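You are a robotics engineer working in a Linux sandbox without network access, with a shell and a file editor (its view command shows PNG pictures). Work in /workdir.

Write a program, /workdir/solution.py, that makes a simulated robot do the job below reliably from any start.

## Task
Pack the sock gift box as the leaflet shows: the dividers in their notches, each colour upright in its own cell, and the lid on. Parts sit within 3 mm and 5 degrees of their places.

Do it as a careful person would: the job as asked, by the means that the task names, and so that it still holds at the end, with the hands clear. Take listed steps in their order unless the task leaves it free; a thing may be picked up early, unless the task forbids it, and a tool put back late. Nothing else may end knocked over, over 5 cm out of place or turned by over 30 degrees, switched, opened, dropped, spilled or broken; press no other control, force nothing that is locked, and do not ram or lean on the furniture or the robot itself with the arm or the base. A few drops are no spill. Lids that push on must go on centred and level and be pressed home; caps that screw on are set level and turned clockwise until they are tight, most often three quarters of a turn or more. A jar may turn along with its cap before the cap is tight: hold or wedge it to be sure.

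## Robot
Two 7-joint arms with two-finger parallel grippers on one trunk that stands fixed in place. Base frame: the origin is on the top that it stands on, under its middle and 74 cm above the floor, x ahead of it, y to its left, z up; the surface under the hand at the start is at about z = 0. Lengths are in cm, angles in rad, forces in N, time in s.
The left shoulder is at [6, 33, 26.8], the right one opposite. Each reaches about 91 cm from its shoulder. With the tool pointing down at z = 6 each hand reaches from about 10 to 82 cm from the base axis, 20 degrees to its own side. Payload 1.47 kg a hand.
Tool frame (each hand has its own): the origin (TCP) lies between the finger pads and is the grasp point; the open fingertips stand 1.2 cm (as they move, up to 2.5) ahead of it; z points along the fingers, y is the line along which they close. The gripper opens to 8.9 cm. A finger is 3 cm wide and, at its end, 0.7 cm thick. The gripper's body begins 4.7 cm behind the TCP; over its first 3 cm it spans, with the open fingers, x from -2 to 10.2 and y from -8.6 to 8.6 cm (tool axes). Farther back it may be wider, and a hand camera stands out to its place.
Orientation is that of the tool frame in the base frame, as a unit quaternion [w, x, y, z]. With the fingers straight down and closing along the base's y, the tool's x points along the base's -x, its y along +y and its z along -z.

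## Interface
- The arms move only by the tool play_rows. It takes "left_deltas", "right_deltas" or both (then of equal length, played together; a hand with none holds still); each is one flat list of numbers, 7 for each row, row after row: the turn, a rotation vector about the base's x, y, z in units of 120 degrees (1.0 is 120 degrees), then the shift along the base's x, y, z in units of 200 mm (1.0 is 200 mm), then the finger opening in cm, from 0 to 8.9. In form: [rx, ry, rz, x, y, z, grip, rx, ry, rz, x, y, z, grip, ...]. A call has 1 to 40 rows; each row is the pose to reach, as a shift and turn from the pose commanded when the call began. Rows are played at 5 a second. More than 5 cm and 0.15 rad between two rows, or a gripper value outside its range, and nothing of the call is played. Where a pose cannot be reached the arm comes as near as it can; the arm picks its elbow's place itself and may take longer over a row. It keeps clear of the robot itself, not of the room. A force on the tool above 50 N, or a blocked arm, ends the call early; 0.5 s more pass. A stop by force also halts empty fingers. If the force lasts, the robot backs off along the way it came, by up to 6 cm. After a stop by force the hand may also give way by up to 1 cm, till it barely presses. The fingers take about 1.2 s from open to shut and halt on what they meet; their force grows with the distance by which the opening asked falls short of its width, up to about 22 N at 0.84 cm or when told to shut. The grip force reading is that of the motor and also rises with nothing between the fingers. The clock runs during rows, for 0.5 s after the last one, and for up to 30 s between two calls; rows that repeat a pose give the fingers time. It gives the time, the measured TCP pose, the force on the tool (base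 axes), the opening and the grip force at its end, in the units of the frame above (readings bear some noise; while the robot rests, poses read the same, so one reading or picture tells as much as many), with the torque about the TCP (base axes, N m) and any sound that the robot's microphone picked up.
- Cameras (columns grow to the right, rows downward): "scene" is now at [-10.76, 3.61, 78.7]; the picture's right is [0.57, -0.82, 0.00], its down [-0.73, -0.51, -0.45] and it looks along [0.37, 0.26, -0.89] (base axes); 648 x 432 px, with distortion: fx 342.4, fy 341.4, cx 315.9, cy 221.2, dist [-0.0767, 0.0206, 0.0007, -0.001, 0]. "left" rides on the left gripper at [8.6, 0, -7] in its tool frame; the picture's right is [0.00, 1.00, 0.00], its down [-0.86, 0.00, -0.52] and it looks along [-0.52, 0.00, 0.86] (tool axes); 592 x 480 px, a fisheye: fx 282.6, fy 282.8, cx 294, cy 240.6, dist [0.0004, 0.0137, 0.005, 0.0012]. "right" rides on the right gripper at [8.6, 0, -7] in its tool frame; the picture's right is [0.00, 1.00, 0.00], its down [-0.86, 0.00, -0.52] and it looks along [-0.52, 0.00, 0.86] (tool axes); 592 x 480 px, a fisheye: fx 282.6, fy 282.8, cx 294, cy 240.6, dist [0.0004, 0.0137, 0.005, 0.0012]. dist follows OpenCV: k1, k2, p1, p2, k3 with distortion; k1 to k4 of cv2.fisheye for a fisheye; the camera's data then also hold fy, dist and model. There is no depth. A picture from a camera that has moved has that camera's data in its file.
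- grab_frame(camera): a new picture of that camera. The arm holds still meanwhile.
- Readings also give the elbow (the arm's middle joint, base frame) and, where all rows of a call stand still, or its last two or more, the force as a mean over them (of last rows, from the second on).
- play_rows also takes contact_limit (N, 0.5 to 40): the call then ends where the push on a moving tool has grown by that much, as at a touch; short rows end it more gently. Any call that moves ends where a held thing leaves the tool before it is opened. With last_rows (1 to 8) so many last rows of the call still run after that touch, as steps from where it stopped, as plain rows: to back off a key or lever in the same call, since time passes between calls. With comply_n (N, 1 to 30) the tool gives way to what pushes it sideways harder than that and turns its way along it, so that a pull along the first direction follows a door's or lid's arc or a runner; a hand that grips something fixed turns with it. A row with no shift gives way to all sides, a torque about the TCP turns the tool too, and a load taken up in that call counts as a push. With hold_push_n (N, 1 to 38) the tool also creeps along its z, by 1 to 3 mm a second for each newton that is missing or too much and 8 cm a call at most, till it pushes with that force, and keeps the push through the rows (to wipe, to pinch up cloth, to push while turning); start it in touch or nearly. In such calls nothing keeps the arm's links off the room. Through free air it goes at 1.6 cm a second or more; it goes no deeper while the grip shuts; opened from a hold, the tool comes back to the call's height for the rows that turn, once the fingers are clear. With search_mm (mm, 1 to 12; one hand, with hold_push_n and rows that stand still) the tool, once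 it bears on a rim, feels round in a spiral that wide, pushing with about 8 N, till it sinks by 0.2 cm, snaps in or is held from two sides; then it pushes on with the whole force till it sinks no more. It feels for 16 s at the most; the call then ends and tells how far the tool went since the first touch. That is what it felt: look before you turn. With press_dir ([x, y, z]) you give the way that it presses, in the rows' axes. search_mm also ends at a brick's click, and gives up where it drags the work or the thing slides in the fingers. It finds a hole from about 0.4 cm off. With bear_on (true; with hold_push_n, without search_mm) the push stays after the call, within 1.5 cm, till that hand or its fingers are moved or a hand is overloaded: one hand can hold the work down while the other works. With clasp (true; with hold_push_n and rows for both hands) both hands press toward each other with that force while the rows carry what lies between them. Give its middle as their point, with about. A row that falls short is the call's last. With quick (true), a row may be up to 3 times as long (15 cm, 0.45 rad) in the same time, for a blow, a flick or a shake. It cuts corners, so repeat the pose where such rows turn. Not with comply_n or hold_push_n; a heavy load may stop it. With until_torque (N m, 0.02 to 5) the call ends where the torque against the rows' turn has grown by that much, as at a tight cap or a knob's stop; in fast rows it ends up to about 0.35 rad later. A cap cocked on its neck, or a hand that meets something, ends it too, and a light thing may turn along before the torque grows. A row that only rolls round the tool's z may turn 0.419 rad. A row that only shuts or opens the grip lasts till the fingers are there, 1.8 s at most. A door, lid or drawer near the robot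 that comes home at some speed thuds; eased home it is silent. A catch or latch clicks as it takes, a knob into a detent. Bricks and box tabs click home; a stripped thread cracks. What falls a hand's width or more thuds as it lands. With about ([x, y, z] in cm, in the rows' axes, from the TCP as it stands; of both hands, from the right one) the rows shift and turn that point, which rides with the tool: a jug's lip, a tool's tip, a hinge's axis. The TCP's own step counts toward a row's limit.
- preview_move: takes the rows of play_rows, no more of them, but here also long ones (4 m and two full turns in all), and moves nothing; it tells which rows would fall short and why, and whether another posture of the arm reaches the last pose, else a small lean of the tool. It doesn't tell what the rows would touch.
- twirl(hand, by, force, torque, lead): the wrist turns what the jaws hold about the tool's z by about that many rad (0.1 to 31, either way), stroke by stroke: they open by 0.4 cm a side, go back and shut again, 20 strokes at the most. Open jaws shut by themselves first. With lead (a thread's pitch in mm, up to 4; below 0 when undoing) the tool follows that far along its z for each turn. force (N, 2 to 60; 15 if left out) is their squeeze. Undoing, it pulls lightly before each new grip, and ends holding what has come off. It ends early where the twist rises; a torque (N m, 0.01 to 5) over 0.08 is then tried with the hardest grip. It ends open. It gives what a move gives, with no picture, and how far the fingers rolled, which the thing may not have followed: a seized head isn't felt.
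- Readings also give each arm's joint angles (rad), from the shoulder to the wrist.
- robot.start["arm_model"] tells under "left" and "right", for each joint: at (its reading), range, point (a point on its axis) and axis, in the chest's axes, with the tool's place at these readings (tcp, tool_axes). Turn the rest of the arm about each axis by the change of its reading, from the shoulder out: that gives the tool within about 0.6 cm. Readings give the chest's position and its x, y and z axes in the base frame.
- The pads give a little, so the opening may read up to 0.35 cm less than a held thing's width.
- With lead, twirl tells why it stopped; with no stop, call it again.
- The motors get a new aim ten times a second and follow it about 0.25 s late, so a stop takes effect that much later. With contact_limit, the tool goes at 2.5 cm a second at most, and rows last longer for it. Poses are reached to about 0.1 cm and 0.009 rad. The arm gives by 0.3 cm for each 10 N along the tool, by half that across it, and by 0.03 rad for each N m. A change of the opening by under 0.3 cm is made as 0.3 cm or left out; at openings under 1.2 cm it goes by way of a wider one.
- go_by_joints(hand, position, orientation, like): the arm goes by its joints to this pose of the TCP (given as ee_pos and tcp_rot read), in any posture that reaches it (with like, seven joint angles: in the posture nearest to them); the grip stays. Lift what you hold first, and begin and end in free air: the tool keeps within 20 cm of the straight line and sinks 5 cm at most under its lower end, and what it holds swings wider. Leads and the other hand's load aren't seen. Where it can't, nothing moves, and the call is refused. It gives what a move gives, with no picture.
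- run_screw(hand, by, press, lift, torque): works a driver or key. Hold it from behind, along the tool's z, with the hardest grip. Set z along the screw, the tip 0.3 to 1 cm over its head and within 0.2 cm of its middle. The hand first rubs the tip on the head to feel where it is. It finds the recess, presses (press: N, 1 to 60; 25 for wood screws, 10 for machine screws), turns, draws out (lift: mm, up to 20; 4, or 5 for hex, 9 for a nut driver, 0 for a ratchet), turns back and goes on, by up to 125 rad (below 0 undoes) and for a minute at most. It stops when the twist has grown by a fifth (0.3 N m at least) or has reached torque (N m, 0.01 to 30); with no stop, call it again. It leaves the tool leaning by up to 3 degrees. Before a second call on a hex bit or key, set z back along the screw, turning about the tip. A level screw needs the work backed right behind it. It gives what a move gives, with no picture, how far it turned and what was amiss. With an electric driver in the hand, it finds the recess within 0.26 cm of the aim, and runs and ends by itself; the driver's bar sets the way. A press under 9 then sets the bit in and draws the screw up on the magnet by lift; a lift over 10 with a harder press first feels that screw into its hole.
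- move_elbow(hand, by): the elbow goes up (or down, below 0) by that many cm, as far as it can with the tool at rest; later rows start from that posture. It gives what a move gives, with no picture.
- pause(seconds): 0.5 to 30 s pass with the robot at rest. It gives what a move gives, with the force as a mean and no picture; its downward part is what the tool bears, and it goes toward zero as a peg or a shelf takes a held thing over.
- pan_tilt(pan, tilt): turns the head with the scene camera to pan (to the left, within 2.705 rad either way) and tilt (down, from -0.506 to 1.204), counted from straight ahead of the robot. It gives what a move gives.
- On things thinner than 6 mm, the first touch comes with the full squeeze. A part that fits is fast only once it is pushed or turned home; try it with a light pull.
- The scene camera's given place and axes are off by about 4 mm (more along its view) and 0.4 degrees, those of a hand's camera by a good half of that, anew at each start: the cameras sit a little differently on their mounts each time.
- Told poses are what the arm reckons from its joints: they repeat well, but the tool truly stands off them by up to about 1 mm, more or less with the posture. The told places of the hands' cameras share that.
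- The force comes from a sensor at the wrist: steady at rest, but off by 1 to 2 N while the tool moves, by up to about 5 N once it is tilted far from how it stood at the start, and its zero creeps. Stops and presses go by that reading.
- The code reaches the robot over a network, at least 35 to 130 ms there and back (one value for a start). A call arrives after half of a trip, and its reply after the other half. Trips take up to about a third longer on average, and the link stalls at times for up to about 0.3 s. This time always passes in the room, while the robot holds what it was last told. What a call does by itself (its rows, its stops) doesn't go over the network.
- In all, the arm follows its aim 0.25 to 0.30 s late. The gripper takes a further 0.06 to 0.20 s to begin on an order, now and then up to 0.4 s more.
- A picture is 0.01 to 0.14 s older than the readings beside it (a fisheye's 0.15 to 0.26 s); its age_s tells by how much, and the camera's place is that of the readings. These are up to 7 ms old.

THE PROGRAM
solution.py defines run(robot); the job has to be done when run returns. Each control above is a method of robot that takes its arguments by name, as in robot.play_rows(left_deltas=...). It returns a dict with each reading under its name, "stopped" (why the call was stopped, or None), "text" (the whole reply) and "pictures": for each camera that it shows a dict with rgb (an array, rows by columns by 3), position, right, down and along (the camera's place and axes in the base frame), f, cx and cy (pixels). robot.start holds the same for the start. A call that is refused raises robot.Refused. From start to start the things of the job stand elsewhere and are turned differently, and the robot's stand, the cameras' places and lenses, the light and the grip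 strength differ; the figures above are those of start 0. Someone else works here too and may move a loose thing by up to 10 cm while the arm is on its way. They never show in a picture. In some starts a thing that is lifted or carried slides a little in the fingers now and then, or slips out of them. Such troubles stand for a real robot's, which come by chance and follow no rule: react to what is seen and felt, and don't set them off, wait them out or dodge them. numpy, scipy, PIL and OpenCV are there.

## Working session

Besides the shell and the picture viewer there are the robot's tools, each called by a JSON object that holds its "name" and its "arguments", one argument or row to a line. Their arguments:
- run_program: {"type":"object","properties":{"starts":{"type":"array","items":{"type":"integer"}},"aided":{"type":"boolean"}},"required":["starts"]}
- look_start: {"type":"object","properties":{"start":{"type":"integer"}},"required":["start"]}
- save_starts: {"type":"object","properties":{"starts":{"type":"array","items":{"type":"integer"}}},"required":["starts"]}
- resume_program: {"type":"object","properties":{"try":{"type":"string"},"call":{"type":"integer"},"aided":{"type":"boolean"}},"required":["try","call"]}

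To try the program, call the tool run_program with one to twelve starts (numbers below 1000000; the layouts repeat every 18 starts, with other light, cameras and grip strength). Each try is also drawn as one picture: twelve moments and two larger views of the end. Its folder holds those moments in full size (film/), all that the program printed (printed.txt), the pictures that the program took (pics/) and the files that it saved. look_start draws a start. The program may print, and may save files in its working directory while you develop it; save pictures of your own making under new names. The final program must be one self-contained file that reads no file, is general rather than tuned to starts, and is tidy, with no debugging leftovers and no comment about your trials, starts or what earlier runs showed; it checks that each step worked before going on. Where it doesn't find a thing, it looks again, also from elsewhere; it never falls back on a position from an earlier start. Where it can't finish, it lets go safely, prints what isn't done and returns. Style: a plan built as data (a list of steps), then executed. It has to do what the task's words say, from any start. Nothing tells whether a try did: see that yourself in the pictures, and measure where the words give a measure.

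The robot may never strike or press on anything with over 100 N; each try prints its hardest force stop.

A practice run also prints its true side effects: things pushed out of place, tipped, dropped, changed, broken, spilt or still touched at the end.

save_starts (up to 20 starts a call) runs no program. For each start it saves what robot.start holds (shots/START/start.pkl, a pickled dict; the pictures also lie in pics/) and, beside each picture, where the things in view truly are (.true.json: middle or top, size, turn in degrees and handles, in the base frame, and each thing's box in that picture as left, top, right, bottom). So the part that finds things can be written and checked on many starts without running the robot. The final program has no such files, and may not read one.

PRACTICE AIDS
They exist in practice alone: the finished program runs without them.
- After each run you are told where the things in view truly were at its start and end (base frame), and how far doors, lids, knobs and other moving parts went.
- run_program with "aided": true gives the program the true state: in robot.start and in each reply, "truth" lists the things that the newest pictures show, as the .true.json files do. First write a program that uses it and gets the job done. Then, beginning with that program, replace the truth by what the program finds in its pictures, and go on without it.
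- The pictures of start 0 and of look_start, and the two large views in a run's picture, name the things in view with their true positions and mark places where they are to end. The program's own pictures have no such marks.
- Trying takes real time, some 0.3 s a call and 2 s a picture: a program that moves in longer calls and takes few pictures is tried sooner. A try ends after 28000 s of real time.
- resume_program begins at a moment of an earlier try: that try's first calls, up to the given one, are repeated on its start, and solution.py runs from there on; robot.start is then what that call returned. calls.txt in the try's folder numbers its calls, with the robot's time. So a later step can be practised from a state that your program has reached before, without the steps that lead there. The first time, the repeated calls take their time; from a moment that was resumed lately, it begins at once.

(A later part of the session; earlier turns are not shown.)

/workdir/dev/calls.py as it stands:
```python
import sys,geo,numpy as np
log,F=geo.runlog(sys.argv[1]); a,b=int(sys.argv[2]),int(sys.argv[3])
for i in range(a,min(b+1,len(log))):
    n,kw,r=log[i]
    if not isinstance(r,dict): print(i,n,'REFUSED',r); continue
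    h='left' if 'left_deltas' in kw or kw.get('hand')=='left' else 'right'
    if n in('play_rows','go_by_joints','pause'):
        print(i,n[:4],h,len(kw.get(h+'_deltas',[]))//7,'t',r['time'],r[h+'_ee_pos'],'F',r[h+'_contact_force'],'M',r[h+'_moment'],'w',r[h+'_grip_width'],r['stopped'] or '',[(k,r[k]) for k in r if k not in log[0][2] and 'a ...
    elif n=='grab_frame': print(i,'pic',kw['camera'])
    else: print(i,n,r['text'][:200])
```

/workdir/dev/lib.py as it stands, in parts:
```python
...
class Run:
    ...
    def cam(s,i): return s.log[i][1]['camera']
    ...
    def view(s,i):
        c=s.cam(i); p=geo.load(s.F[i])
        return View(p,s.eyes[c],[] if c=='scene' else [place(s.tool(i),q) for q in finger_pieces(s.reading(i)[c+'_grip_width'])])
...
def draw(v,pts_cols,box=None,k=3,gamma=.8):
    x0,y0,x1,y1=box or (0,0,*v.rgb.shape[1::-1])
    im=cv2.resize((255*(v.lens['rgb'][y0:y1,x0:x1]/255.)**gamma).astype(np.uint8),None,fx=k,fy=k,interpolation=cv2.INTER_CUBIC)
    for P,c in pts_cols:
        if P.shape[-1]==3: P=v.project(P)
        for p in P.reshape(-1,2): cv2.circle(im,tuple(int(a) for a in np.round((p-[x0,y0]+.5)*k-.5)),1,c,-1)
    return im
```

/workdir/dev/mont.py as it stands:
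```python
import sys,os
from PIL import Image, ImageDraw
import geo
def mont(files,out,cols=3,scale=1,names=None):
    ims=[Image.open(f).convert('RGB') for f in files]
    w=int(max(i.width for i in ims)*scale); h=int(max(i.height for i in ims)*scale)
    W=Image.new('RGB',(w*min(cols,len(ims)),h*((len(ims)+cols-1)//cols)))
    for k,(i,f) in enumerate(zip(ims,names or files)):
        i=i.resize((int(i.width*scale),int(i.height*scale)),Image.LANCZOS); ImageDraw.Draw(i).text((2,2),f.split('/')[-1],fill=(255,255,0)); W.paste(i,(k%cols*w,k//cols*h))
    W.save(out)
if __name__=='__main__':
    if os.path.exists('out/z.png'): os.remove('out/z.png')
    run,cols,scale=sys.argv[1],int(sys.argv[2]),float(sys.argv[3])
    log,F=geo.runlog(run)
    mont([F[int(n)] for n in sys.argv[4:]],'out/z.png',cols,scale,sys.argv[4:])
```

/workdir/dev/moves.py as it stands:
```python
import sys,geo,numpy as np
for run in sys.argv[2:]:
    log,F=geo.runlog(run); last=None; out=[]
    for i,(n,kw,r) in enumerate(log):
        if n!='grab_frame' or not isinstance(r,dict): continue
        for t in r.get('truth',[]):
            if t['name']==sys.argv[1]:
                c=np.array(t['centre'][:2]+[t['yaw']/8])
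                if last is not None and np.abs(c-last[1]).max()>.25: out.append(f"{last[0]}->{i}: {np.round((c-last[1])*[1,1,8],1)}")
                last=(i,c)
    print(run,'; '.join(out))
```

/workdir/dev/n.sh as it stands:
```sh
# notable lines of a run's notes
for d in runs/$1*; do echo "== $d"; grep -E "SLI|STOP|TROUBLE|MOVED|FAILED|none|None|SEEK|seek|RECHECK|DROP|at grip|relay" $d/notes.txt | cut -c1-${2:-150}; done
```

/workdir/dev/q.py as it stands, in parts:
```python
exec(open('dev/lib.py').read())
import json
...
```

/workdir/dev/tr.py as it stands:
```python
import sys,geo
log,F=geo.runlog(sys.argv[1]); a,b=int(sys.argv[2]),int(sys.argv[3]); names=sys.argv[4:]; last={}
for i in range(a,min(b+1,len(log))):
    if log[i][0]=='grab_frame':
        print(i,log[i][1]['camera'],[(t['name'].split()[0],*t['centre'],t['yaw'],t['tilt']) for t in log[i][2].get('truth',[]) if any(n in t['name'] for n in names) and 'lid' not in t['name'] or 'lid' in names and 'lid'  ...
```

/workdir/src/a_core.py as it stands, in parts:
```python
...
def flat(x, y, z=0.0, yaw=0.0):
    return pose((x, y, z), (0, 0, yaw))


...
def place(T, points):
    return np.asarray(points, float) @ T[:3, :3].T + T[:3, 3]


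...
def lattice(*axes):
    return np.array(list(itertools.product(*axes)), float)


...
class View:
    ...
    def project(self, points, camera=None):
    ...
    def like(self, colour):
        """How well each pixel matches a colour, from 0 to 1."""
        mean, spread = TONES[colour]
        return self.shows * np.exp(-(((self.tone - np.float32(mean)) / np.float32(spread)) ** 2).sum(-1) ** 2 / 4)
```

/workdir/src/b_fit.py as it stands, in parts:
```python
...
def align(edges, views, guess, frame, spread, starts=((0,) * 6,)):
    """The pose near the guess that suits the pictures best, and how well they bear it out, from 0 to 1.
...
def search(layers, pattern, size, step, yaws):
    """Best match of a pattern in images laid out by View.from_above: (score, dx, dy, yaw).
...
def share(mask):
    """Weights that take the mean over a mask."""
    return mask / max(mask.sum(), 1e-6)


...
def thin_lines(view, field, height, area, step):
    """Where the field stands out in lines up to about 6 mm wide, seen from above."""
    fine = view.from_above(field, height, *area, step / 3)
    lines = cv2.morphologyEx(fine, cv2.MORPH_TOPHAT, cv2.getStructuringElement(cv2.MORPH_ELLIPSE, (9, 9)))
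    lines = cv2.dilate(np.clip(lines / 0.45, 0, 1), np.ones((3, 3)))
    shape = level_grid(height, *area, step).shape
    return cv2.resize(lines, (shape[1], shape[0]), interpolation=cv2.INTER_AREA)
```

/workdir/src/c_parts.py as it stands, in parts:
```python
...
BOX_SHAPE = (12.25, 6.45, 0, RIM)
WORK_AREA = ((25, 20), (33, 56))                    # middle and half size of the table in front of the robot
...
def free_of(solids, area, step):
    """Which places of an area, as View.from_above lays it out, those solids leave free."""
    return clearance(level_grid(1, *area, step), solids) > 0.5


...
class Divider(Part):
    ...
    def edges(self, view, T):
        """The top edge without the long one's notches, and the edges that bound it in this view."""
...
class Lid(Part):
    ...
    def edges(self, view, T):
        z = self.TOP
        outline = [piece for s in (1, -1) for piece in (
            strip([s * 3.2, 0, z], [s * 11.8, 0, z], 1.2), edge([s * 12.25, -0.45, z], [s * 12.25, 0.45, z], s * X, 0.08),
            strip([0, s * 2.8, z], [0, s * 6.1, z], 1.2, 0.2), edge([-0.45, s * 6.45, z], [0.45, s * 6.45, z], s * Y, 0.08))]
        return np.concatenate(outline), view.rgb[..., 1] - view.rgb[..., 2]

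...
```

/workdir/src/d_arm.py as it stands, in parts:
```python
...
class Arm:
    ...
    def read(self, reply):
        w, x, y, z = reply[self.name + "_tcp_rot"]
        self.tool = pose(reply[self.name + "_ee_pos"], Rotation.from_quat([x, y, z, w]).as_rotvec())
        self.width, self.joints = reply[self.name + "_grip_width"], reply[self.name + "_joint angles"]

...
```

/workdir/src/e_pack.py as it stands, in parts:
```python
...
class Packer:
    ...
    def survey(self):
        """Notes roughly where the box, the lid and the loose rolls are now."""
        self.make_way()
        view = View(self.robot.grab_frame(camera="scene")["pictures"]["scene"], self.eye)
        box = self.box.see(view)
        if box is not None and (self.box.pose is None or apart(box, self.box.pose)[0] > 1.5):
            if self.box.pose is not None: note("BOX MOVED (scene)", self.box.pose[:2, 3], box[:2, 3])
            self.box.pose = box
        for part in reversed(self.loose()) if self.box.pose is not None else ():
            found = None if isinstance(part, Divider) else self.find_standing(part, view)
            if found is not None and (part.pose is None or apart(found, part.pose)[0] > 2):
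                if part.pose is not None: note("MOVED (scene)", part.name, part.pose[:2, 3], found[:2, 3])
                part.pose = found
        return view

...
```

View /workdir/out/z.png

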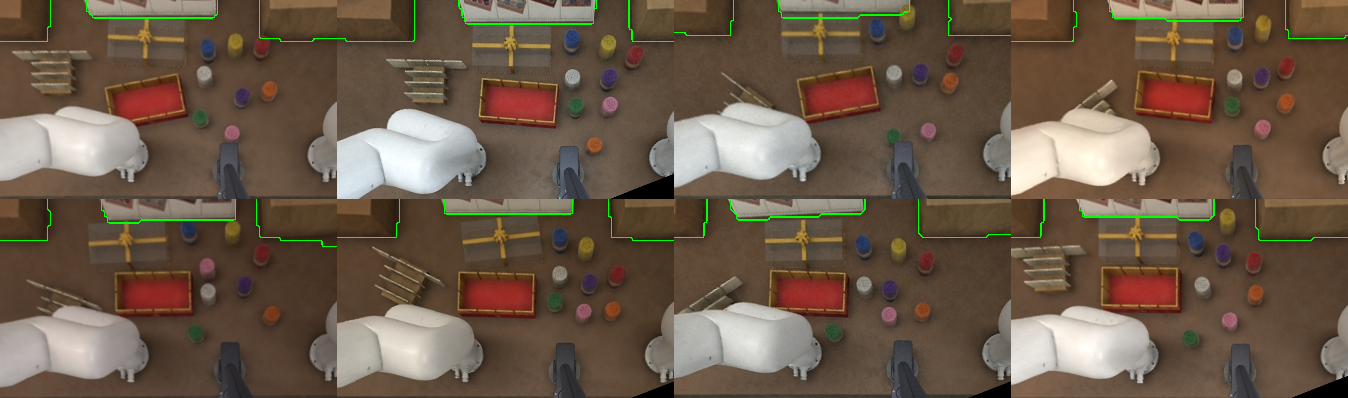

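{"name": "run_program", "arguments": {
  "starts": [6,7,8,10,11,12],
  "aided": true
}}

```text
start 6: the program ran to its end; ended at 652 s after 343 calls; force stops 0; side effects: none; picture: runs/018_start6/film.png
truly, at the start (base frame, cm): sock box middle [24.2, 20.1, 2.2], turned -80.0 degrees; long divider middle [22.9, 46.3, 3.1], turned -126.0 degrees; short divider middle [14.7, 52.3, 3.1], turned -126.0 degrees; short divider middle [17.4, 50.3, 3.1], turned -126.0 degrees; short divider middle [20.2, 48.3, 3.1], turned -126.0 degrees; red sock roll middle [35.9, -16.5, 3.1], turned -72.0 degrees; orange sock roll middle [27.2, -14.8, 3.1], turned -59.0 degrees; yellow sock roll middle [47.8, -1.6, 3.1], turned 7.0 degrees; green sock roll middle [10.2, 2.8, 3.1], turned 73.0 degrees; white sock roll middle [29.5, 2.6, 3.1], turned 95.0 degrees; blue sock roll middle [43.7, 7.8, 3.1], turned 165.0 degrees; pink sock roll middle [11.9, -8.0, 3.1], turned 155.0 degrees; purple sock roll middle [30.0, -5.6, 3.1], turned -105.0 degrees; sock box lid middle [42.3, 25.3, 3.2], turned -90.0 degrees; leaflet middle [61.9, 18.4, 13.3], turned -91.0 degrees; taped stock carton middle [58.0, -31.0, 6.5], turned -88.0 degrees
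truly, at the end (base frame, cm): sock box middle [23.4, 19.5, 2.2], turned -80.0 degrees; long divider middle [23.4, 19.5, 2.3], turned 100.0 degrees; short divider middle [24.5, 13.8, 2.3], turned -170.0 degrees; short divider middle [23.4, 19.5, 2.3], turned -170.0 degrees; short divider middle [22.4, 25.2, 2.3], turned -170.0 degrees; red sock roll middle [24.7, 28.6, 3.5], turned -32.0 degrees; orange sock roll middle [25.7, 22.8, 3.5], turned -35.0 degrees; yellow sock roll middle [26.8, 17.1, 3.5], turned 32.0 degrees; green sock roll middle [27.7, 11.4, 3.5], turned 23.0 degrees; white sock roll middle [19.0, 27.5, 3.5], turned 120.0 degrees; blue sock roll middle [20.1, 21.9, 3.5], turned 175.0 degrees; pink sock roll middle [21.0, 16.1, 3.5], turned 149.0 degrees; purple sock roll middle [22.0, 10.5, 3.5], turned -81.0 degrees; sock box lid middle [23.4, 19.4, 6.2], turned -80.0 degrees; slotted block middle [18.7, 49.3, 1.2], turned -127.0 degrees; taped stock carton middle [58.0, -31.0, 6.5], turned -88.0 degrees
cpu 33

start 7: the program ran to its end; ended at 735 s after 377 calls; force stops 0; side effects: none; picture: runs/018_start7/film.png
truly, at the start (base frame, cm): sock box middle [25.0, 21.0, 2.2], turned -97.0 degrees; long divider middle [22.0, 49.5, 3.1], turned -53.0 degrees; short divider middle [14.0, 43.3, 3.1], turned -53.0 degrees; short divider middle [16.6, 45.3, 3.1], turned -53.0 degrees; short divider middle [19.3, 47.4, 3.1], turned -53.0 degrees; red sock roll middle [33.0, -14.2, 3.1], turned -95.0 degrees; orange sock roll middle [21.9, -14.0, 3.1], turned -79.0 degrees; yellow sock roll middle [45.8, -7.0, 3.1], turned 2.0 degrees; green sock roll middle [21.1, 2.8, 3.1], turned 58.0 degrees; white sock roll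 middle [29.5, 2.0, 3.1], turned 93.0 degrees; blue sock roll middle [42.7, 1.7, 3.1], turned 121.0 degrees; pink sock roll middle [14.0, -6.6, 3.1], turned -143.0 degrees; purple sock roll middle [30.0, -6.5, 3.1], turned -121.0 degrees; sock box lid middle [41.9, 20.9, 3.2], turned -93.0 degrees; leaflet middle [61.3, 20.3, 13.3], turned -90.0 degrees; taped stock carton middle [58.0, -31.0, 6.5], turned -88.0 degrees
truly, at the end (base frame, cm): sock box middle [24.0, 20.9, 2.2], turned -98.0 degrees; long divider middle [24.0, 20.9, 2.3], turned -98.0 degrees; short divider middle [24.8, 26.6, 2.3], turned 172.0 degrees; short divider middle [23.2, 15.1, 2.3], turned 173.0 degrees; short divider middle [24.0, 20.9, 2.3], turned 172.0 degrees; red sock roll middle [28.0, 29.1, 3.5], turned -58.0 degrees; orange sock roll middle [27.3, 23.4, 3.5], turned -57.0 degrees; yellow sock roll middle [26.4, 17.6, 3.5], turned 39.0 degrees; green sock roll middle [25.7, 11.9, 3.5], turned 50.0 degrees; white sock roll middle [22.3, 29.9, 3.5], turned 115.0 degrees; blue sock roll middle [21.5, 24.1, 3.5], turned 173.0 degrees; pink sock roll middle [20.7, 18.4, 3.5], turned -136.0 degrees; purple sock roll middle [20.0, 12.6, 3.5], turned -99.0 degrees; sock box lid middle [24.0, 20.8, 6.2], turned -98.0 degrees; slotted block middle [17.8, 46.2, 1.2], turned -54.0 degrees; taped stock carton middle [58.0, -31.0, 6.5], turned -88.0 degrees
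cpu 36

start 8: the program ran to its end; ended at 712 s after 366 calls; force stops 0; side effects: none; picture: runs/018_start8/film.png
truly, at the start (base frame, cm): sock box middle [25.1, 23.9, 2.2], turned -90.0 degrees; long divider middle [24.5, 52.2, 3.1], turned -111.0 degrees; short divider middle [15.0, 55.8, 3.1], turned -111.0 degrees; short divider middle [18.2, 54.6, 3.1], turned -111.0 degrees; short divider middle [21.3, 53.4, 3.1], turned -111.0 degrees; red sock roll middle [36.5, -10.5, 3.1], turned -94.0 degrees; orange sock roll middle [17.3, -13.4, 3.1], turned -69.0 degrees; yellow sock roll middle [43.8, -1.3, 3.1], turned -4.0 degrees; green sock roll middle [11.9, 10.5, 3.1], turned 69.0 degrees; white sock roll middle [24.5, 6.5, 3.1], turned 94.0 degrees; blue sock roll middle [44.4, 12.5, 3.1], turned 119.0 degrees; pink sock roll middle [32.2, 6.7, 3.1], turned -173.0 degrees; purple sock roll middle [26.7, -4.9, 3.1], turned -97.0 degrees; sock box lid middle [40.9, 31.9, 3.2], turned -87.0 degrees; leaflet middle [60.6, 18.8, 13.3], turned -89.0 degrees; slotted block middle [19.8, 54.0, 1.2], turned -111.0 degrees
truly, at the end (base frame, cm): sock box middle [24.3, 23.5, 2.2], turned -90.0 degrees; long divider middle [24.3, 23.5, 2.3], turned 90.0 degrees; short divider middle [24.3, 17.7, 2.3], turned -179.0 degrees; short divider middle [24.3, 23.6, 2.3], turned -180.0 degrees; short divider middle [24.3, 29.4, 2.3], turned -180.0 degrees; red sock roll middle [27.1, 32.3, 3.5], turned -63.0 degrees; orange sock roll middle [27.2, 26.4, 3.5], turned -39.0 degrees; yellow sock roll middle [27.1, 20.7, 3.5], turned 26.0 degrees; green sock roll middle [27.2, 14.9, 3.5], turned 54.0 degrees; white sock roll middle [21.4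, 32.2, 3.5], turned 109.0 degrees; blue sock roll middle [21.4, 26.5, 3.5], turned 165.0 degrees; pink sock roll middle [21.4, 20.6, 3.5], turned -158.0 degrees; purple sock roll middle [21.3, 14.8, 3.5], turned -81.0 degrees; sock box lid middle [24.4, 23.5, 6.2], turned -90.0 degrees; slotted block middle [19.7, 54.0, 1.2], turned -111.0 degrees; taped stock carton middle [58.0, -26.0, 6.5], turned -88.0 degrees
cpu 34

start 10: the program ran to its end; ended at 670 s after 369 calls; force stops 0; side effects: none; picture: runs/018_start10/film.png
truly, at the start (base frame, cm): sock box middle [26.2, 20.3, 2.2], turned -98.0 degrees; long divider middle [37.6, 52.2, 3.1], turned -66.0 degrees; short divider middle [28.3, 48.0, 3.1], turned -66.0 degrees; short divider middle [31.4, 49.4, 3.1], turned -66.0 degrees; short divider middle [34.5, 50.8, 3.1], turned -66.0 degrees; red sock roll middle [33.5, -16.0, 3.1], turned -91.0 degrees; orange sock roll middle [12.4, -12.4, 3.1], turned -42.0 degrees; yellow sock roll middle [43.1, -8.2, 3.1], turned -1.0 degrees; green sock roll middle [10.4, 3.4, 3.1], turned 72.0 degrees; white sock roll middle [26.7, 1.9, 3.1], turned 95.0 degrees; blue sock roll middle [42.6, 2.5, 3.1], turned 173.0 degrees; pink sock roll middle [22.3, -5.3, 3.1], turned 167.0 degrees; purple sock roll middle [30.3, -6.9, 3.1], turned -138.0 degrees; sock box lid middle [42.6, 20.8, 3.2], turned -90.0 degrees; leaflet middle [61.3, 21.7, 13.3], turned -88.0 degrees; slotted block middle [33.0, 50.1, 1.2], turned -66.0 degrees
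truly, at the end (base frame, cm): sock box middle [26.6, 20.0, 2.2], turned -97.0 degrees; long divider middle [26.7, 20.0, 2.3], turned -97.0 degrees; short divider middle [27.4, 25.8, 2.3], turned -7.0 degrees; short divider middle [26.6, 20.0, 2.3], turned 173.0 degrees; short divider middle [25.9, 14.3, 2.3], turned 173.0 degrees; red sock roll middle [30.5, 28.3, 3.5], turned -68.0 degrees; orange sock roll middle [29.7, 22.4, 3.5], turned -49.0 degrees; yellow sock roll middle [29.1, 16.8, 3.5], turned 37.0 degrees; green sock roll middle [28.5, 11.1, 3.5], turned 110.0 degrees; white sock roll middle [24.9, 28.9, 3.5], turned 103.0 degrees; blue sock roll middle [24.0, 23.1, 3.5], turned -165.0 degrees; pink sock roll middle [23.4, 17.4, 3.5], turned 175.0 degrees; purple sock roll middle [22.7, 11.7, 3.5], turned -114.0 degrees; sock box lid middle [26.7, 20.0, 6.2], turned -97.0 degrees; taped stock carton middle [58.0, -30.9, 6.5], turned -88.0 degrees; slotted block middle [32.9, 50.1, 1.2], turned -66.0 degrees
cpu 32

start 11: the program ran to its end; ended at 1006 s after 775 calls; force stops 0; side effects: none; picture: runs/018_start11/film.png
truly, at the start (base frame, cm): sock box middle [22.2, 21.9, 2.2], turned -80.0 degrees; long divider middle [25.8, 50.7, 3.1], turned -105.0 degrees; short divider middle [16.0, 53.4, 3.1], turned -105.0 degrees; short divider middle [19.2, 52.5, 3.1], turned -105.0 degrees; short divider middle [22.5, 51.6, 3.1], turned -105.0 degrees; red sock roll middle [33.5, -15.6, 3.1], turned -114.0 degrees; orange sock roll middle [9.8, -2.6, 3.1], turned -10.0 degrees; yellow sock roll middle [46.2, 4.7, 3.1], turned -15.0 degrees; green sock roll middle [21.8, 3.0, 3.1], turned 28.0 degrees; white sock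 roll middle [30.4, 4.1, 3.1], turned 94.0 degrees; blue sock roll middle [45.7, 12.9, 3.1], turned 131.0 degrees; pink sock roll middle [19.0, -5.1, 3.1], turned 177.0 degrees; purple sock roll middle [35.6, -3.6, 3.1], turned -138.0 degrees; sock box lid middle [40.1, 30.6, 3.2], turned -92.0 degrees; taped stock carton middle [58.0, -31.0, 6.5], turned -88.0 degrees; slotted block middle [20.9, 52.1, 1.2], turned -105.0 degrees
truly, at the end (base frame, cm): sock box middle [16.6, 20.3, 2.2], turned -108.0 degrees; long divider middle [16.5, 20.3, 2.3], turned 72.0 degrees; short divider middle [14.7, 14.8, 2.3], turned 162.0 degrees; short divider middle [16.6, 20.3, 2.3], turned 162.0 degrees; short divider middle [18.4, 25.8, 2.3], turned 162.0 degrees; red sock roll middle [21.8, 28.0, 3.5], turned -97.0 degrees; orange sock roll middle [19.9, 22.3, 3.5], turned -75.0 degrees; yellow sock roll middle [18.1, 17.1, 3.5], turned -8.0 degrees; green sock roll middle [16.5, 10.9, 3.5], turned -7.0 degrees; white sock roll middle [16.8, 29.2, 3.5], turned 77.0 degrees; blue sock roll middle [14.7, 24.0, 3.5], turned 158.0 degrees; pink sock roll middle [13.0, 18.4, 3.5], turned 159.0 degrees; purple sock roll middle [11.2, 12.8, 3.5], turned -141.0 degrees; sock box lid middle [42.1, 37.5, 3.2], turned -98.0 degrees; slotted block middle [20.9, 52.1, 1.2], turned -105.0 degrees; taped stock carton middle [58.0, -31.0, 6.5], turned -88.0 degrees
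FAILED
cpu 49

start 12: the program ran to its end; ended at 689 s after 390 calls; force stops 0; side effects: none; picture: runs/018_start12/film.png
truly, at the start (base frame, cm): sock box middle [24.5, 32.5, 2.2], turned -88.0 degrees; long divider middle [32.1, 60.3, 3.1], turned -77.0 degrees; short divider middle [22.1, 58.1, 3.1], turned -77.0 degrees; short divider middle [25.5, 58.8, 3.1], turned -77.0 degrees; short divider middle [28.8, 59.6, 3.1], turned -77.0 degrees; red sock roll middle [36.1, -6.6, 3.1], turned -122.0 degrees; orange sock roll middle [27.8, -6.3, 3.1], turned -74.0 degrees; yellow sock roll middle [46.1, 11.5, 3.1], turned 5.0 degrees; green sock roll middle [9.5, 20.8, 3.1], turned 82.0 degrees; white sock roll middle [24.7, 11.5, 3.1], turned 97.0 degrees; blue sock roll middle [37.7, 16.2, 3.1], turned 168.0 degrees; pink sock roll middle [16.0, 5.4, 3.1], turned -173.0 degrees; purple sock roll middle [37.6, 6.7, 3.1], turned -83.0 degrees; sock box lid middle [42.3, 34.0, 3.2], turned -90.0 degrees; taped stock carton middle [58.0, -21.0, 6.5], turned -88.0 degrees; slotted block middle [27.1, 59.2, 1.2], turned -77.0 degrees
truly, at the end (base frame, cm): sock box middle [25.1, 32.5, 2.2], turned -88.0 degrees; long divider middle [25.1, 32.5, 2.3], turned -88.0 degrees; short divider middle [24.8, 38.2, 2.3], turned -178.0 degrees; short divider middle [25.0, 32.5, 2.3], turned -178.0 degrees; short divider middle [25.3, 26.7, 2.3], turned -178.0 degrees; red sock roll middle [27.7, 41.3, 3.5], turned -29.0 degrees; orange sock roll middle [27.9, 35.5, 3.5], turned -57.0 degrees; yellow sock roll middle [28.1, 29.9, 3.5], turned 51.0 degrees; green sock roll middle [28.3, 23.9, 3.5], turned 159.0 degrees; white sock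 roll middle [21.9, 41.0, 3.5], turned 175.0 degrees; blue sock roll middle [22.1, 35.3, 3.5], turned -160.0 degrees; pink sock roll middle [22.3, 29.5, 3.5], turned -170.0 degrees; purple sock roll middle [22.6, 23.7, 3.5], turned -66.0 degrees; sock box lid middle [25.1, 32.5, 6.2], turned -88.0 degrees; slotted block middle [27.1, 59.2, 1.2], turned -77.0 degrees; taped stock carton middle [58.0, -21.0, 6.5], turned -88.0 degrees
cpu 34
```

```bash
cd /workdir && sh dev/n.sh "018_start" 170 | cut -c1-170
```

```text
== runs/018_start10
145 TROUBLE the red is not where it was
154   SEEK red [ 33.75 -16.     0.  ] (([ 25.77, -14.52,   3.1 ]), 0) truth [([25.9, -14.5, 3.1], -91.0, 0)]
339 RECHECK red
339 RECHECK green
== runs/018_start11
110   STOPPED 0.67 (0, 0) 4
146   STOPPED 1.58 (0, 0) 4
209 TROUBLE the yellow could not be lifted
474 TROUBLE no arm reaches the white and its place
480   SEEK white [29.5  4.   0. ] (([30.52,  4.15,  3.1 ]), 0) truth [([30.4, 4.1, 3.1], 94.0, 0)]
595 TROUBLE the grip on the lid was 0.0 cm wide
603   SEEK lid [39.84 30.29  0.  ] (([42.22, 37.27,  3.2 ]), 0) truth [([42.2, 37.2, 3.2], -89.0, 0)]
615   SLID [-0.06  0.03 -0.19] 8.4 err [-0.27 -0.05  0.18] tilt 8 vs 8.8
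617   IN HAND: none
618   STOPPED early 4.015821460598309
620   IN HAND: none
622   IN HAND: none
623   STOPPED early 3.83
625   IN HAND: none
626   STOPPED early 4.129999999999999
628   IN HAND: none
629   STOPPED early 4.039999999999999
631   IN HAND: none
632   STOPPED early 4.039999999999999
632 TROUBLE the lid does not go in
640   IN HAND: none
641   STOPPED early 3.8100000000000005
643   IN HAND: none
645   IN HAND: none
646   STOPPED early 4.049999999999999
648   IN HAND: none
649   STOPPED early 4.129999999999999
651   IN HAND: none
652   STOPPED early 4.049999999999999
654   IN HAND: none
655   STOPPED early 4.139999999999999
655 TROUBLE the lid does not go in
669   SEEK lid [42.2  37.28 17.71] (([41.98, 37.43,  3.19]), 0) truth [([42.0, 37.4, 3.2], -90.0, 0)]
681   SLID [-0.09  0.02 -0.17] 6.6 err [-0.11 -0.03  0.16] tilt 6 vs 6.8
683   IN HAND: none
684   STOPPED early 3.90033459602412
686   IN HAND: none
688   IN HAND: none
689   STOPPED early 3.76
691   IN HAND: none
692   STOPPED early 3.719999999999999
694   SLID [-0.44  0.11  0.35] 15.6 err [-0.04  0.11 -0.02] tilt 17 vs 15.7
696   IN HAND: none
697   STOPPED early 4.504649198363536
699   SLID [-0.58  0.1   0.61] 19.1 err [ 0.04  0.09 -0.15] tilt 21 vs 18.9
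701   IN HAND: none
702   STOPPED early 4.374958261677161
702 TROUBLE the lid does not go in
710   IN HAND: none
711   STOPPED early 1.879999999999999
713   IN HAND: none
714   STOPPED early 1.8899999999999988
716   IN HAND: none
717   STOPPED early 1.879999999999999
719   IN HAND: none
721   STOPPED 1.87 (0, 0.2) 4
722   STOPPED 1.87 (0, 0.2) 10
724   IN HAND: none
726   STOPPED 1.90 (0, -0.2) 4
727   STOPPED 1.90 (0, -0.2) 10
727 TROUBLE the lid does not go in
741   SEEK lid [41.95 37.41 16.38] (([42.19, 37.53,  3.2 ]), 0) truth [([42.2, 37.5, 3.2], -98.0, 0)]
755   SLID [-0.11  0.05 -0.1 ] 6.8 err [-0.08  0.05  0.06] tilt 7 vs 7.0
757   SLID [-0.44  0.06  0.19] 14.4 err [-0.02  0.09  0.03] tilt 9 vs 8.3
759   IN HAND: none
760   STOPPED early 3.624597123460715
765 TROUBLE the box is not in sight
765 FAILED pack ['lid']
== runs/018_start12
165 red right cost 0.0 relay
== runs/018_start6
== runs/018_start7
137   SEEK short divider [28 30  0] (([14.63, 42.43,  3.1 ]), 0) truth [([13.8, 43.3, 3.1], -53.0, 0), ([23.6, 15.0, 2.3], 173.0, 0), ([24.3, 20.7, 2.3], 173.0, 0)]
141 TROUBLE no arm reaches the short divider and its place
151   SEEK short divider [14.63 42.43  1.2 ] (([13.74, 43.47,  3.1 ]), 0) truth [([13.8, 43.3, 3.1], -53.0, 0), ([24.3, 20.7, 2.3], 173.0, 0)]
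== runs/018_start8
156   at grip None
156 TROUBLE the red is not between the fingers
165   SEEK red [ 36.25 -10.25   0.  ] (([36.71, -5.26,  3.1 ]), 0) truth [([36.8, -5.3, 3.1], -93.0, 0)]
```

```bash
cd /workdir && grep -vE "spiral|support|match" runs/018_start11/notes.txt | sed -n '3,52p' | cut -c1-130; python dev/moves.py "sock box" 18_11 | cut -c1-1500
```

```text
32 long divider left cost 0.2 
44   in hand [0.14 0.04 0.06] -0.0 err [ 0.08  0.06 -0.06] tilt 0 vs 0.2
56   check (([ 0.  , -0.02,  0.04]), 'err [0.01 0.64 0.04] tilt 0 vs 0.4')
63 short divider left cost 0.1 
75   in hand [ 0.02  0.08 -0.05] -0.7 err [0.04 0.11 0.04] tilt 0 vs 0.8
78   in hand [0.08 0.06 0.  ] -0.3 err [0.02 0.05 0.02] tilt 1 vs 0.4
90   check (([-0.  ,  0.01,  0.08]), 'err [-0.04  0.1   0.08] tilt 0 vs 0.0')
92 short divider left cost 0.0 
104   in hand [ 0.04  0.06 -0.08] -0.5 err [ 0.01  0.05 -0.03] tilt 0 vs 0.6
110   STOPPED 0.67 (0, 0) 4
116   check (([0.  , 0.01, 0.08]), 'err [0.14 0.09 0.08] tilt 0 vs 0.1')
127 short divider left cost 0.1 
139   in hand [ 0.03  0.06 -0.01] -0.8 err [0.07 0.09 0.02] tilt 0 vs 1.0
146   STOPPED 1.58 (0, 0) 4
152   check (([0.  , 0.  , 0.08]), 'err [0.06 0.07 0.08] tilt 0 vs 0.2')
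158 red right cost 1.1 
168   in hand [0.03 0.   0.09] 0.3 err [ 0.1   0.03 -0.03] tilt 0 vs 0.5
174   check (([-0.05,  0.  ,  0.  ]), 'err [0.11 0.09 0.  ] tilt 0 vs 0.0')
179 orange right cost 1.2 
189   in hand [-0.04 -0.    0.01] -0.1 err [ 0.11  0.02 -0.02] tilt 0 vs 0.1
195   check (([-0.12,  0.03,  0.  ]), 'err [0.12 0.1  0.  ] tilt 0 vs 0.0')
201 yellow left cost 1.9 
209 TROUBLE the yellow could not be lifted
217   in hand [-0.02 -0.    0.07] 0.1 err [-0.02  0.07 -0.05] tilt 0 vs 0.3
223   check (([ 0.  , -0.02,  0.  ]), 'err [0.02 0.12 0.  ] tilt 0 vs 0.0')
231 green right cost 1.1 
241   in hand [ 0.02 -0.   -0.07] -0.1 err [-0.01  0.04  0.06] tilt 0 vs 0.2
247   check (([-0.1 ,  0.03,  0.  ]), 'err [0.07 0.1  0.  ] tilt 0 vs 0.0')
474 TROUBLE no arm reaches the white and its place
480   SEEK white [29.5  4.   0. ] (([30.52,  4.15,  3.1 ]), 0) truth [([30.4, 4.1, 3.1], 94.0, 0)]
494 white left cost 3.2 
505   in hand [-0.02 -0.    0.02] -0.3 err [ 0.03  0.06 -0.02] tilt 0 vs 0.2
511   check (([0.07, 0.  , 0.  ]), 'err [0.01 0.05 0.  ] tilt 0 vs 0.0')
517 blue left cost 2.7 
527   in hand [ 0.02 -0.    0.02] -0.1 err [0.01 0.09 0.02] tilt 0 vs 0.1
533   check (([-0.07, -0.05,  0.  ]), 'err [0.06 0.16 0.  ] tilt 0 vs 0.0')
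540 pink right cost 1.8 
550   in hand [ 0.01  0.   -0.03] 0.1 err [ 0.04 -0.05 -0.02] tilt 0 vs 0.2
556   check (([-0.07,  0.02,  0.  ]), 'err [0.07 0.06 0.  ] tilt 0 vs 0.0')
561 purple right cost 1.8 
571   in hand [-0.02 -0.    0.02] 0.3 err [ 0.02 -0.01  0.02] tilt 0 vs 0.3
577   check (([-0.05,  0.02,  0.  ]), 'err [0.04 0.06 0.  ] tilt 0 vs 0.0')
582   check (([-0.12,  0.02,  0.  ]), 'err [0.1  0.16 0.  ] tilt 0 vs 0.0')
582   check (([-0.14,  0.07,  0.  ]), 'err [0.14 0.14 0.  ] tilt 0 vs 0.0')
582   check (([0.03, 0.03, 0.  ]), 'err [0.1  0.12 0.  ] tilt 0 vs 0.0')
582   check (([-0.03,  0.07,  0.  ]), 'err [0.13 0.04 0.  ] tilt 0 vs 0.0')
582   check (([ 0.03, -0.  ,  0.  ]), 'err [0.05 0.12 0.  ] tilt 0 vs 0.0')
582   check (([-0.09,  0.02,  0.  ]), 'err [0.14 0.1  0.  ] tilt 0 vs 0.0')
582   check (([-0.05,  0.09,  0.  ]), 'err [0.11 0.02 0.  ] tilt 0 vs 0.0')
582   check (([0.03, 0.05, 0.  ]), 'err [ 0.06 -0.01  0.  ] tilt 0 vs 0.0')
18_11 44->55: [ 0.1 -0.4  0. ]; 78->89: [-0.3  0.  -1. ]; 617->620: [-0.4 -0.2 -2. ]; 640->643: [-0.4 -0.1 -2. ]; 643->645: [-0.3 -0.1 -1. ]; 683->686: [-0.4 -0.2 -2. ]; 686->688: [-0.4 -0.1 -2. ]; 688->691: [-0.3  0.  -1. ]; 691->694: [-0.4 -0.1 -2. ]; 696->699: [-0.6 -0.1 -4. ]; 759->762: [-0.6  0.2 -3. ]
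```

View /workdir/runs/018_start11/film.png

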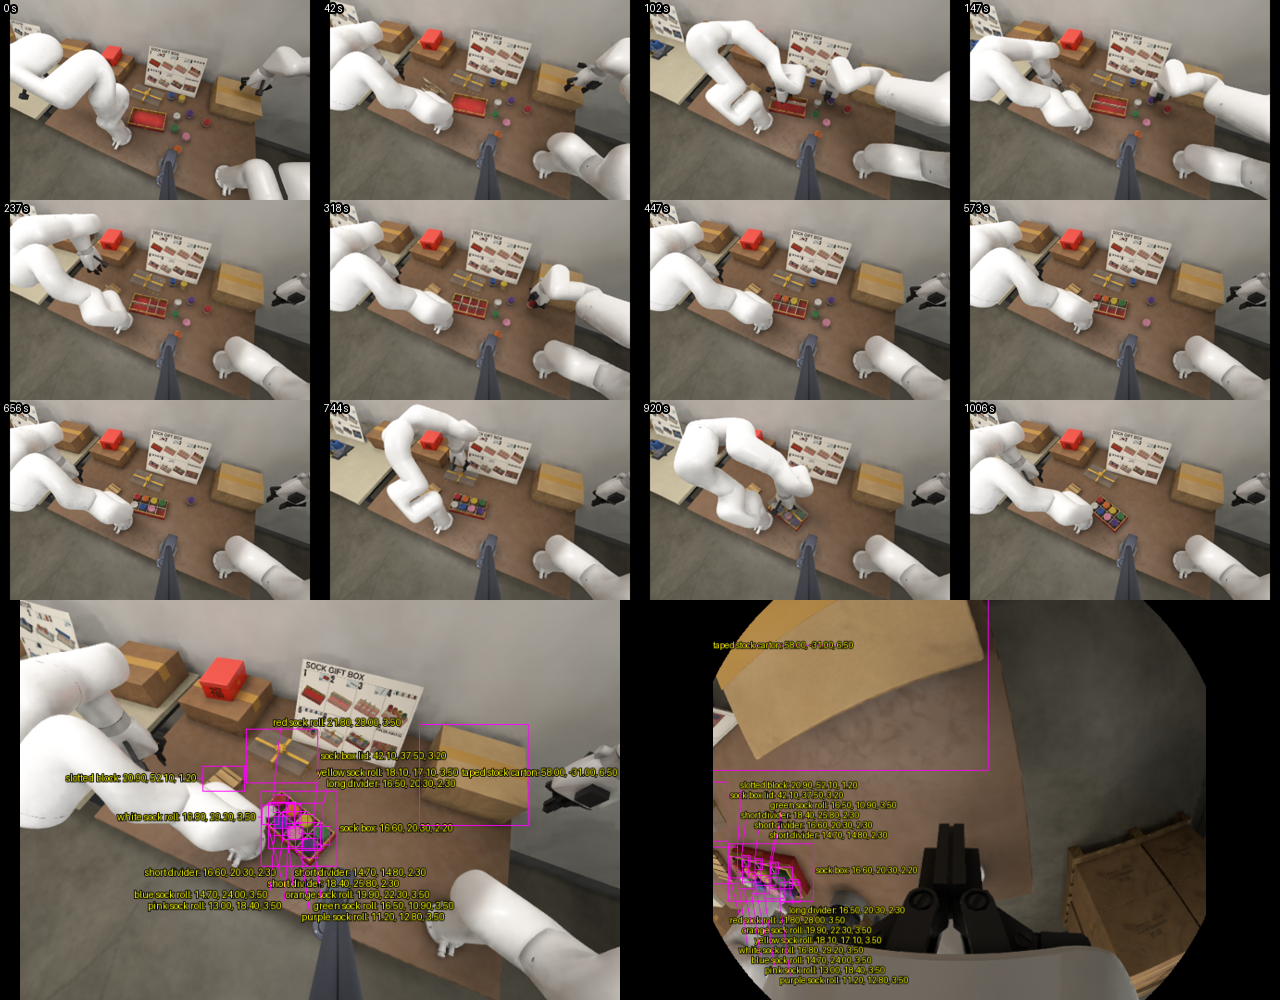

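```bash
cd /workdir && python dev/calls.py 18_11 604 619 j | cut -c1-190; python dev/tr.py 18_11 600 620 lid | cut -c1-100; python dev/calls.py 18_11 205 210 j | cut -c1-300; python dev/calls.py 18_11 248 262 | cut -c1-220;  python dev/mont.py 18_11 3 .8 607 615 617
```

```text
604 preview_move every row is in reach
605 preview_move every row is in reach
606 play left 8 t 743.6 [42.21, 37.26, 12.89] F [0.0, -0.3, -0.2] M [0.03, 0.01, 0.01] w 6.95   [2.073, -0.557, -1.888, 2.053, 2.505, -1.0, 0.532]
607 pic left
608 play left 3 t 745.1 [42.16, 37.3, 11.93] F [-0.2, -0.4, -0.1] M [0.04, -0.02, 0.01] w 6.95   [2.089, -0.569, -1.908, 2.065, 2.484, -0.979, 0.55]
609 play left 7 t 747.1 [42.2, 37.25, 9.42] F [0.0, -0.2, -0.2] M [0.0, 0.01, 0.01] w 6.95   [2.133, -0.602, -1.958, 2.094, 2.429, -0.93, 0.597]
610 play left 7 t 749.1 [42.18, 37.3, 6.94] F [0.0, -0.4, -0.5] M [0.04, 0.02, 0.01] w 6.95   [2.189, -0.623, -2.032, 2.114, 2.393, -0.873, 0.627]
611 pic left
612 play left 3 t 751.2 [42.2, 37.3, 6.96] F [0.0, -0.5, 1.2] M [-0.2, 0.06, 0.02] w 4.0   [2.189, -0.623, -2.032, 2.114, 2.393, -0.873, 0.628]
613 play left 11 t 754.0 [42.18, 37.23, 14.74] F [0.1, -0.3, -0.9] M [0.03, 0.03, 0.01] w 4.0   [2.042, -0.534, -1.852, 2.028, 2.539, -1.037, 0.504]
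614 play left 14 t 757.4 [21.74, 21.45, 14.45] F [2.6, -2.4, 3.9] M [0.42, 0.26, -0.1] w 4.0   [1.567, -0.419, -0.717, 2.613, 2.794, -0.894, 1.25]
615 pic left
616 play left 6 t 759.5 [21.64, 21.48, 14.4] F [2.1, -2.0, 9.2] M [0.95, 0.72, 0.02] w 4.0   [1.477, -0.435, -0.476, 2.684, 2.712, -0.866, 1.496]
617 pic left
618 play left 7 t 761.1 [21.7, 21.36, 13.72] F [1.7, -0.9, 3.5] M [0.51, 0.23, -0.11] w 4.05 stopped in row 4 (left hand): the force on the tool changed by as much as was asked; the commande
619 play left 6 t 762.9 [21.82, 21.39, 14.22] F [0.8, -0.3, -0.8] M [0.03, -0.05, 0.01] w 4.05   [1.541, -0.38, -0.705, 2.604, 2.82, -0.881, 1.218]
603 left [('sock', 42.2, 37.2, 3.2, -89.0, 0)]
607 left [('sock', 42.2, 37.2, 3.2, -89.0, 0)]
611 left [('sock', 42.2, 37.2, 3.2, -89.0, 0)]
615 left [('sock', 21.5, 21.5, 10.8, -84.0, 8)]
617 left [('sock', 21.6, 21.6, 10.6, -83.0, 8)]
620 left [('sock', 21.2, 21.5, 10.3, -85.0, 18)]
205 play left 7 t 400.9 [46.27, 4.82, 9.06] F [0.0, -0.3, 0.1] M [0.04, -0.01, 0.01] w 7.15   [3.06, -1.351, -1.611, 1.518, 1.791, -1.543, 2.215]
206 play left 7 t 402.9 [46.23, 4.83, 6.54] F [0.1, -0.3, -0.2] M [0.04, 0.0, 0.02] w 7.15   [3.058, -1.356, -1.669, 1.538, 1.787, -1.484, 2.22]
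207 pic left
208 play left 3 t 405.0 [46.24, 4.82, 6.56] F [0.1, -0.4, 0.0] M [0.05, 0.01, 0.02] w 4.75   [3.06, -1.356, -1.669, 1.536, 1.787, -1.485, 2.22]
209 play left 11 t 407.4 [46.21, 4.99, 13.43] F [-0.1, 0.0, -0.6] M [-0.01, -0.02, 0.0] w 4.75  [('left hand out of reach, approached as far as the arm can', 'row 9 (row 9: joint 1, 6 at its end (1 is at the shoulder); short by 0.9 cm and 0.0 rad)')] [3.065, -1.367, -1.487, 1.485, 1.768, -1.672, 2.2
210 paus right 0 t 409.5 [36.87, -41.24, 27.97] F [0.0, 0.5, -0.6] M [-0.09, 0.0, 0.01] w 5.72   [-0.248, -0.545, -0.01, 2.393, -0.007, 1.295, 0.009]
248 play right 26 t 486.5 [36.89, -41.25, 27.98] F [-0.3, 0.3, -0.5] M [-0.05, -0.04, 0.0] w 5.72  
249 go_b right 0 t 487.7 [36.9, -41.27, 27.94] F [0.1, 0.3, -0.1] M [-0.05, 0.01, 0.0] w 5.72  
250 pic scene
251 preview_move every row is in reach
252 preview_move right hand would fall short: row 8, 9 (row 8: the arm would meet the other arm; short by 0.5 cm and 0.0 rad; no clear posture reaches the last pose from here; it does with the tool turned by [-0.105, 
253 preview_move every row is in reach
254 preview_move right hand would fall short: row 9 (row 9: the arm would meet the other arm; short by 6.6 cm and 0.0 rad; no clear posture reaches the last pose from here; it does with the tool turned by [0.262, 0.03
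255 preview_move left hand would fall short: row 6, 7, 8 (row 6: joint 1, 7 at its end (1 is at the shoulder); short by 2.9 cm and 1.152 rad; another posture of the arm reaches the last pose)
256 preview_move left hand would fall short: row 6, 7 (row 6: joint 1, 7 at its end (1 is at the shoulder); short by 5.1 cm and 1.641 rad; another posture of the arm reaches the last pose)
257 preview_move left hand would fall short: row 5, 6 (row 5: joint 1, 7 at its end (1 is at the shoulder); short by 7.3 cm and 1.885 rad; another posture of the arm reaches the last pose)
258 preview_move every row is in reach
259 preview_move left hand would fall short: row 8, 9, 10 (row 8: joint 5, 7 at its end (1 is at the shoulder); short by 4.4 cm and 1.693 rad; another posture of the arm reaches the last pose)
260 preview_move every row is in reach
261 preview_move left hand would fall short: row 8, 9, 10 (row 8: joint 5, 7 at its end (1 is at the shoulder); short by 3.9 cm and 1.431 rad; another posture of the arm reaches the last pose)
262 preview_move every row is in reach
```

View /workdir/out/z.png

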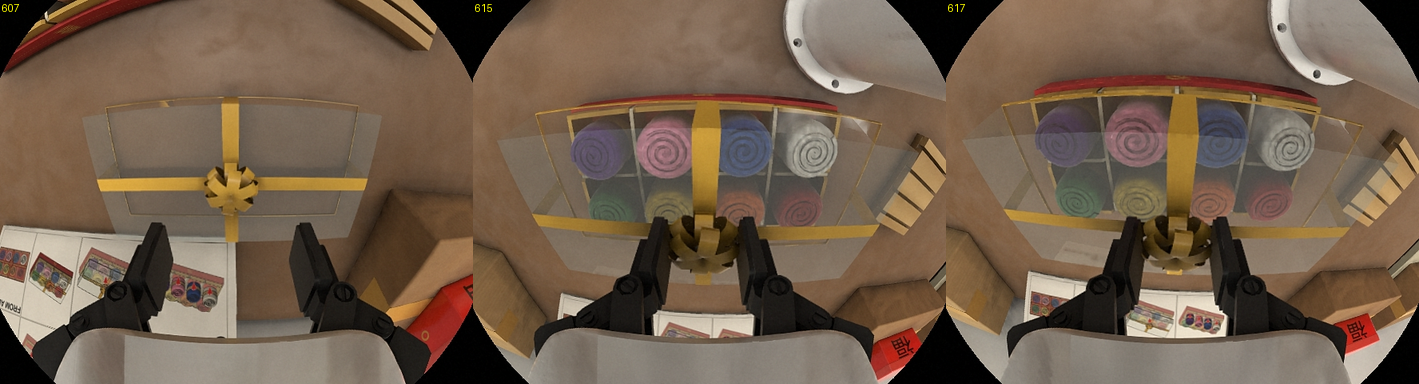

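```bash
cd /workdir && cat > /tmp/t.py <<'E'
exec(open('dev/lib.py').read())
R=Run('18_7')
d=Divider('short divider',np.eye(4),11.9)
ims=[]
I=[i for i in range(124,138) if R.log[i][0]=='grab_frame' and R.cam(i)=='left']+[30]
for i in I:
    v=R.view(i)
    def top(view, T):
        outline, field = d.edges(view, T)
        return outline[(outline[:, 0, 2] == d.HEIGHT) | (np.abs(outline[:, 0, 1]) < 0.1)], view.rgb[..., 1]
    g=flat(13.8,43.3,1.2,np.radians(-53))
    P,s0=align(top,[v],g,g,[.5,.5,0,0,0,.05])
    def pattern(u, v):
        on, beside = np.exp(-(v / 0.3) ** 2), np.abs(np.abs(v) - 1.2) < 0.25
        along, beyond = np.abs(u) < d.length / 2, np.abs(np.abs(u) - d.length / 2 - 1.7) < 1.3
        return [share(on * along) - 0.7 * share(beside & along) - 0.9 * share(on * beyond)]
    lines = thin_lines(v, v.like("card") * v.rgb[..., 1], 5, WORK_AREA, 0.33)
    taken=[(flat(24.3,20.4,0,np.radians(-97)),BOX_SHAPE),(flat(6,33),(0,0,6,40))]
    s=search([lines * free_of(taken, WORK_AREA, 0.33)], pattern, d.length / 2 + 3.2, 0.33, np.radians(np.arange(-180, 0, 50 / d.length)))
    g=flat(s[1]+25,s[2]+20,1.2,s[3]);Q,s1=align(top,[v],g,g,[.5,.5,0,0,0,.05],lattice(*[[0]] * 5, (0, 0.06, -0.06)))
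    print(i,round(s0,2),P[:2,3],'| coarse',round(s[0],2),g[:2,3],round(np.degrees(s[3])),round(s1,2),Q[:2,3])
    if i in(I[1],I[2],I[-2]):
        c=v.project(place(P,[0,0,2])).astype(int); x0=int(np.clip(c[0]-100,0,392)); y0=int(np.clip(c[1]-90,0,300))
        ims.append(np.vstack([draw(v,[(place(Q,d.top[:,0]),(0,255,0))],box=(x0,y0,x0+200,y0+180),k=2),cv2.cvtColor(cv2.resize(np.uint8(255*v.like('card')[y0:y0+180,x0:x0+200]),None,fx=2,fy=2),cv2.COLOR_GRAY2RGB)]))
cv2.imwrite('out/z.png',np.hstack(ims)[...,::-1])
E
python /tmp/t.py
```

```text
126 1.0 [13.899 43.241] | coarse 0.61 [14.44 42.44] -54 0.0 [14.47  42.462]
129 0.69 [13.945 43.268] | coarse 0.65 [53.71  0.2 ] -41 0.0 [53.737  0.23 ]
30 1.0 [13.847 43.421] | coarse 0.63 [25.66 44.75] -58 0.71 [25.566 44.852]
```

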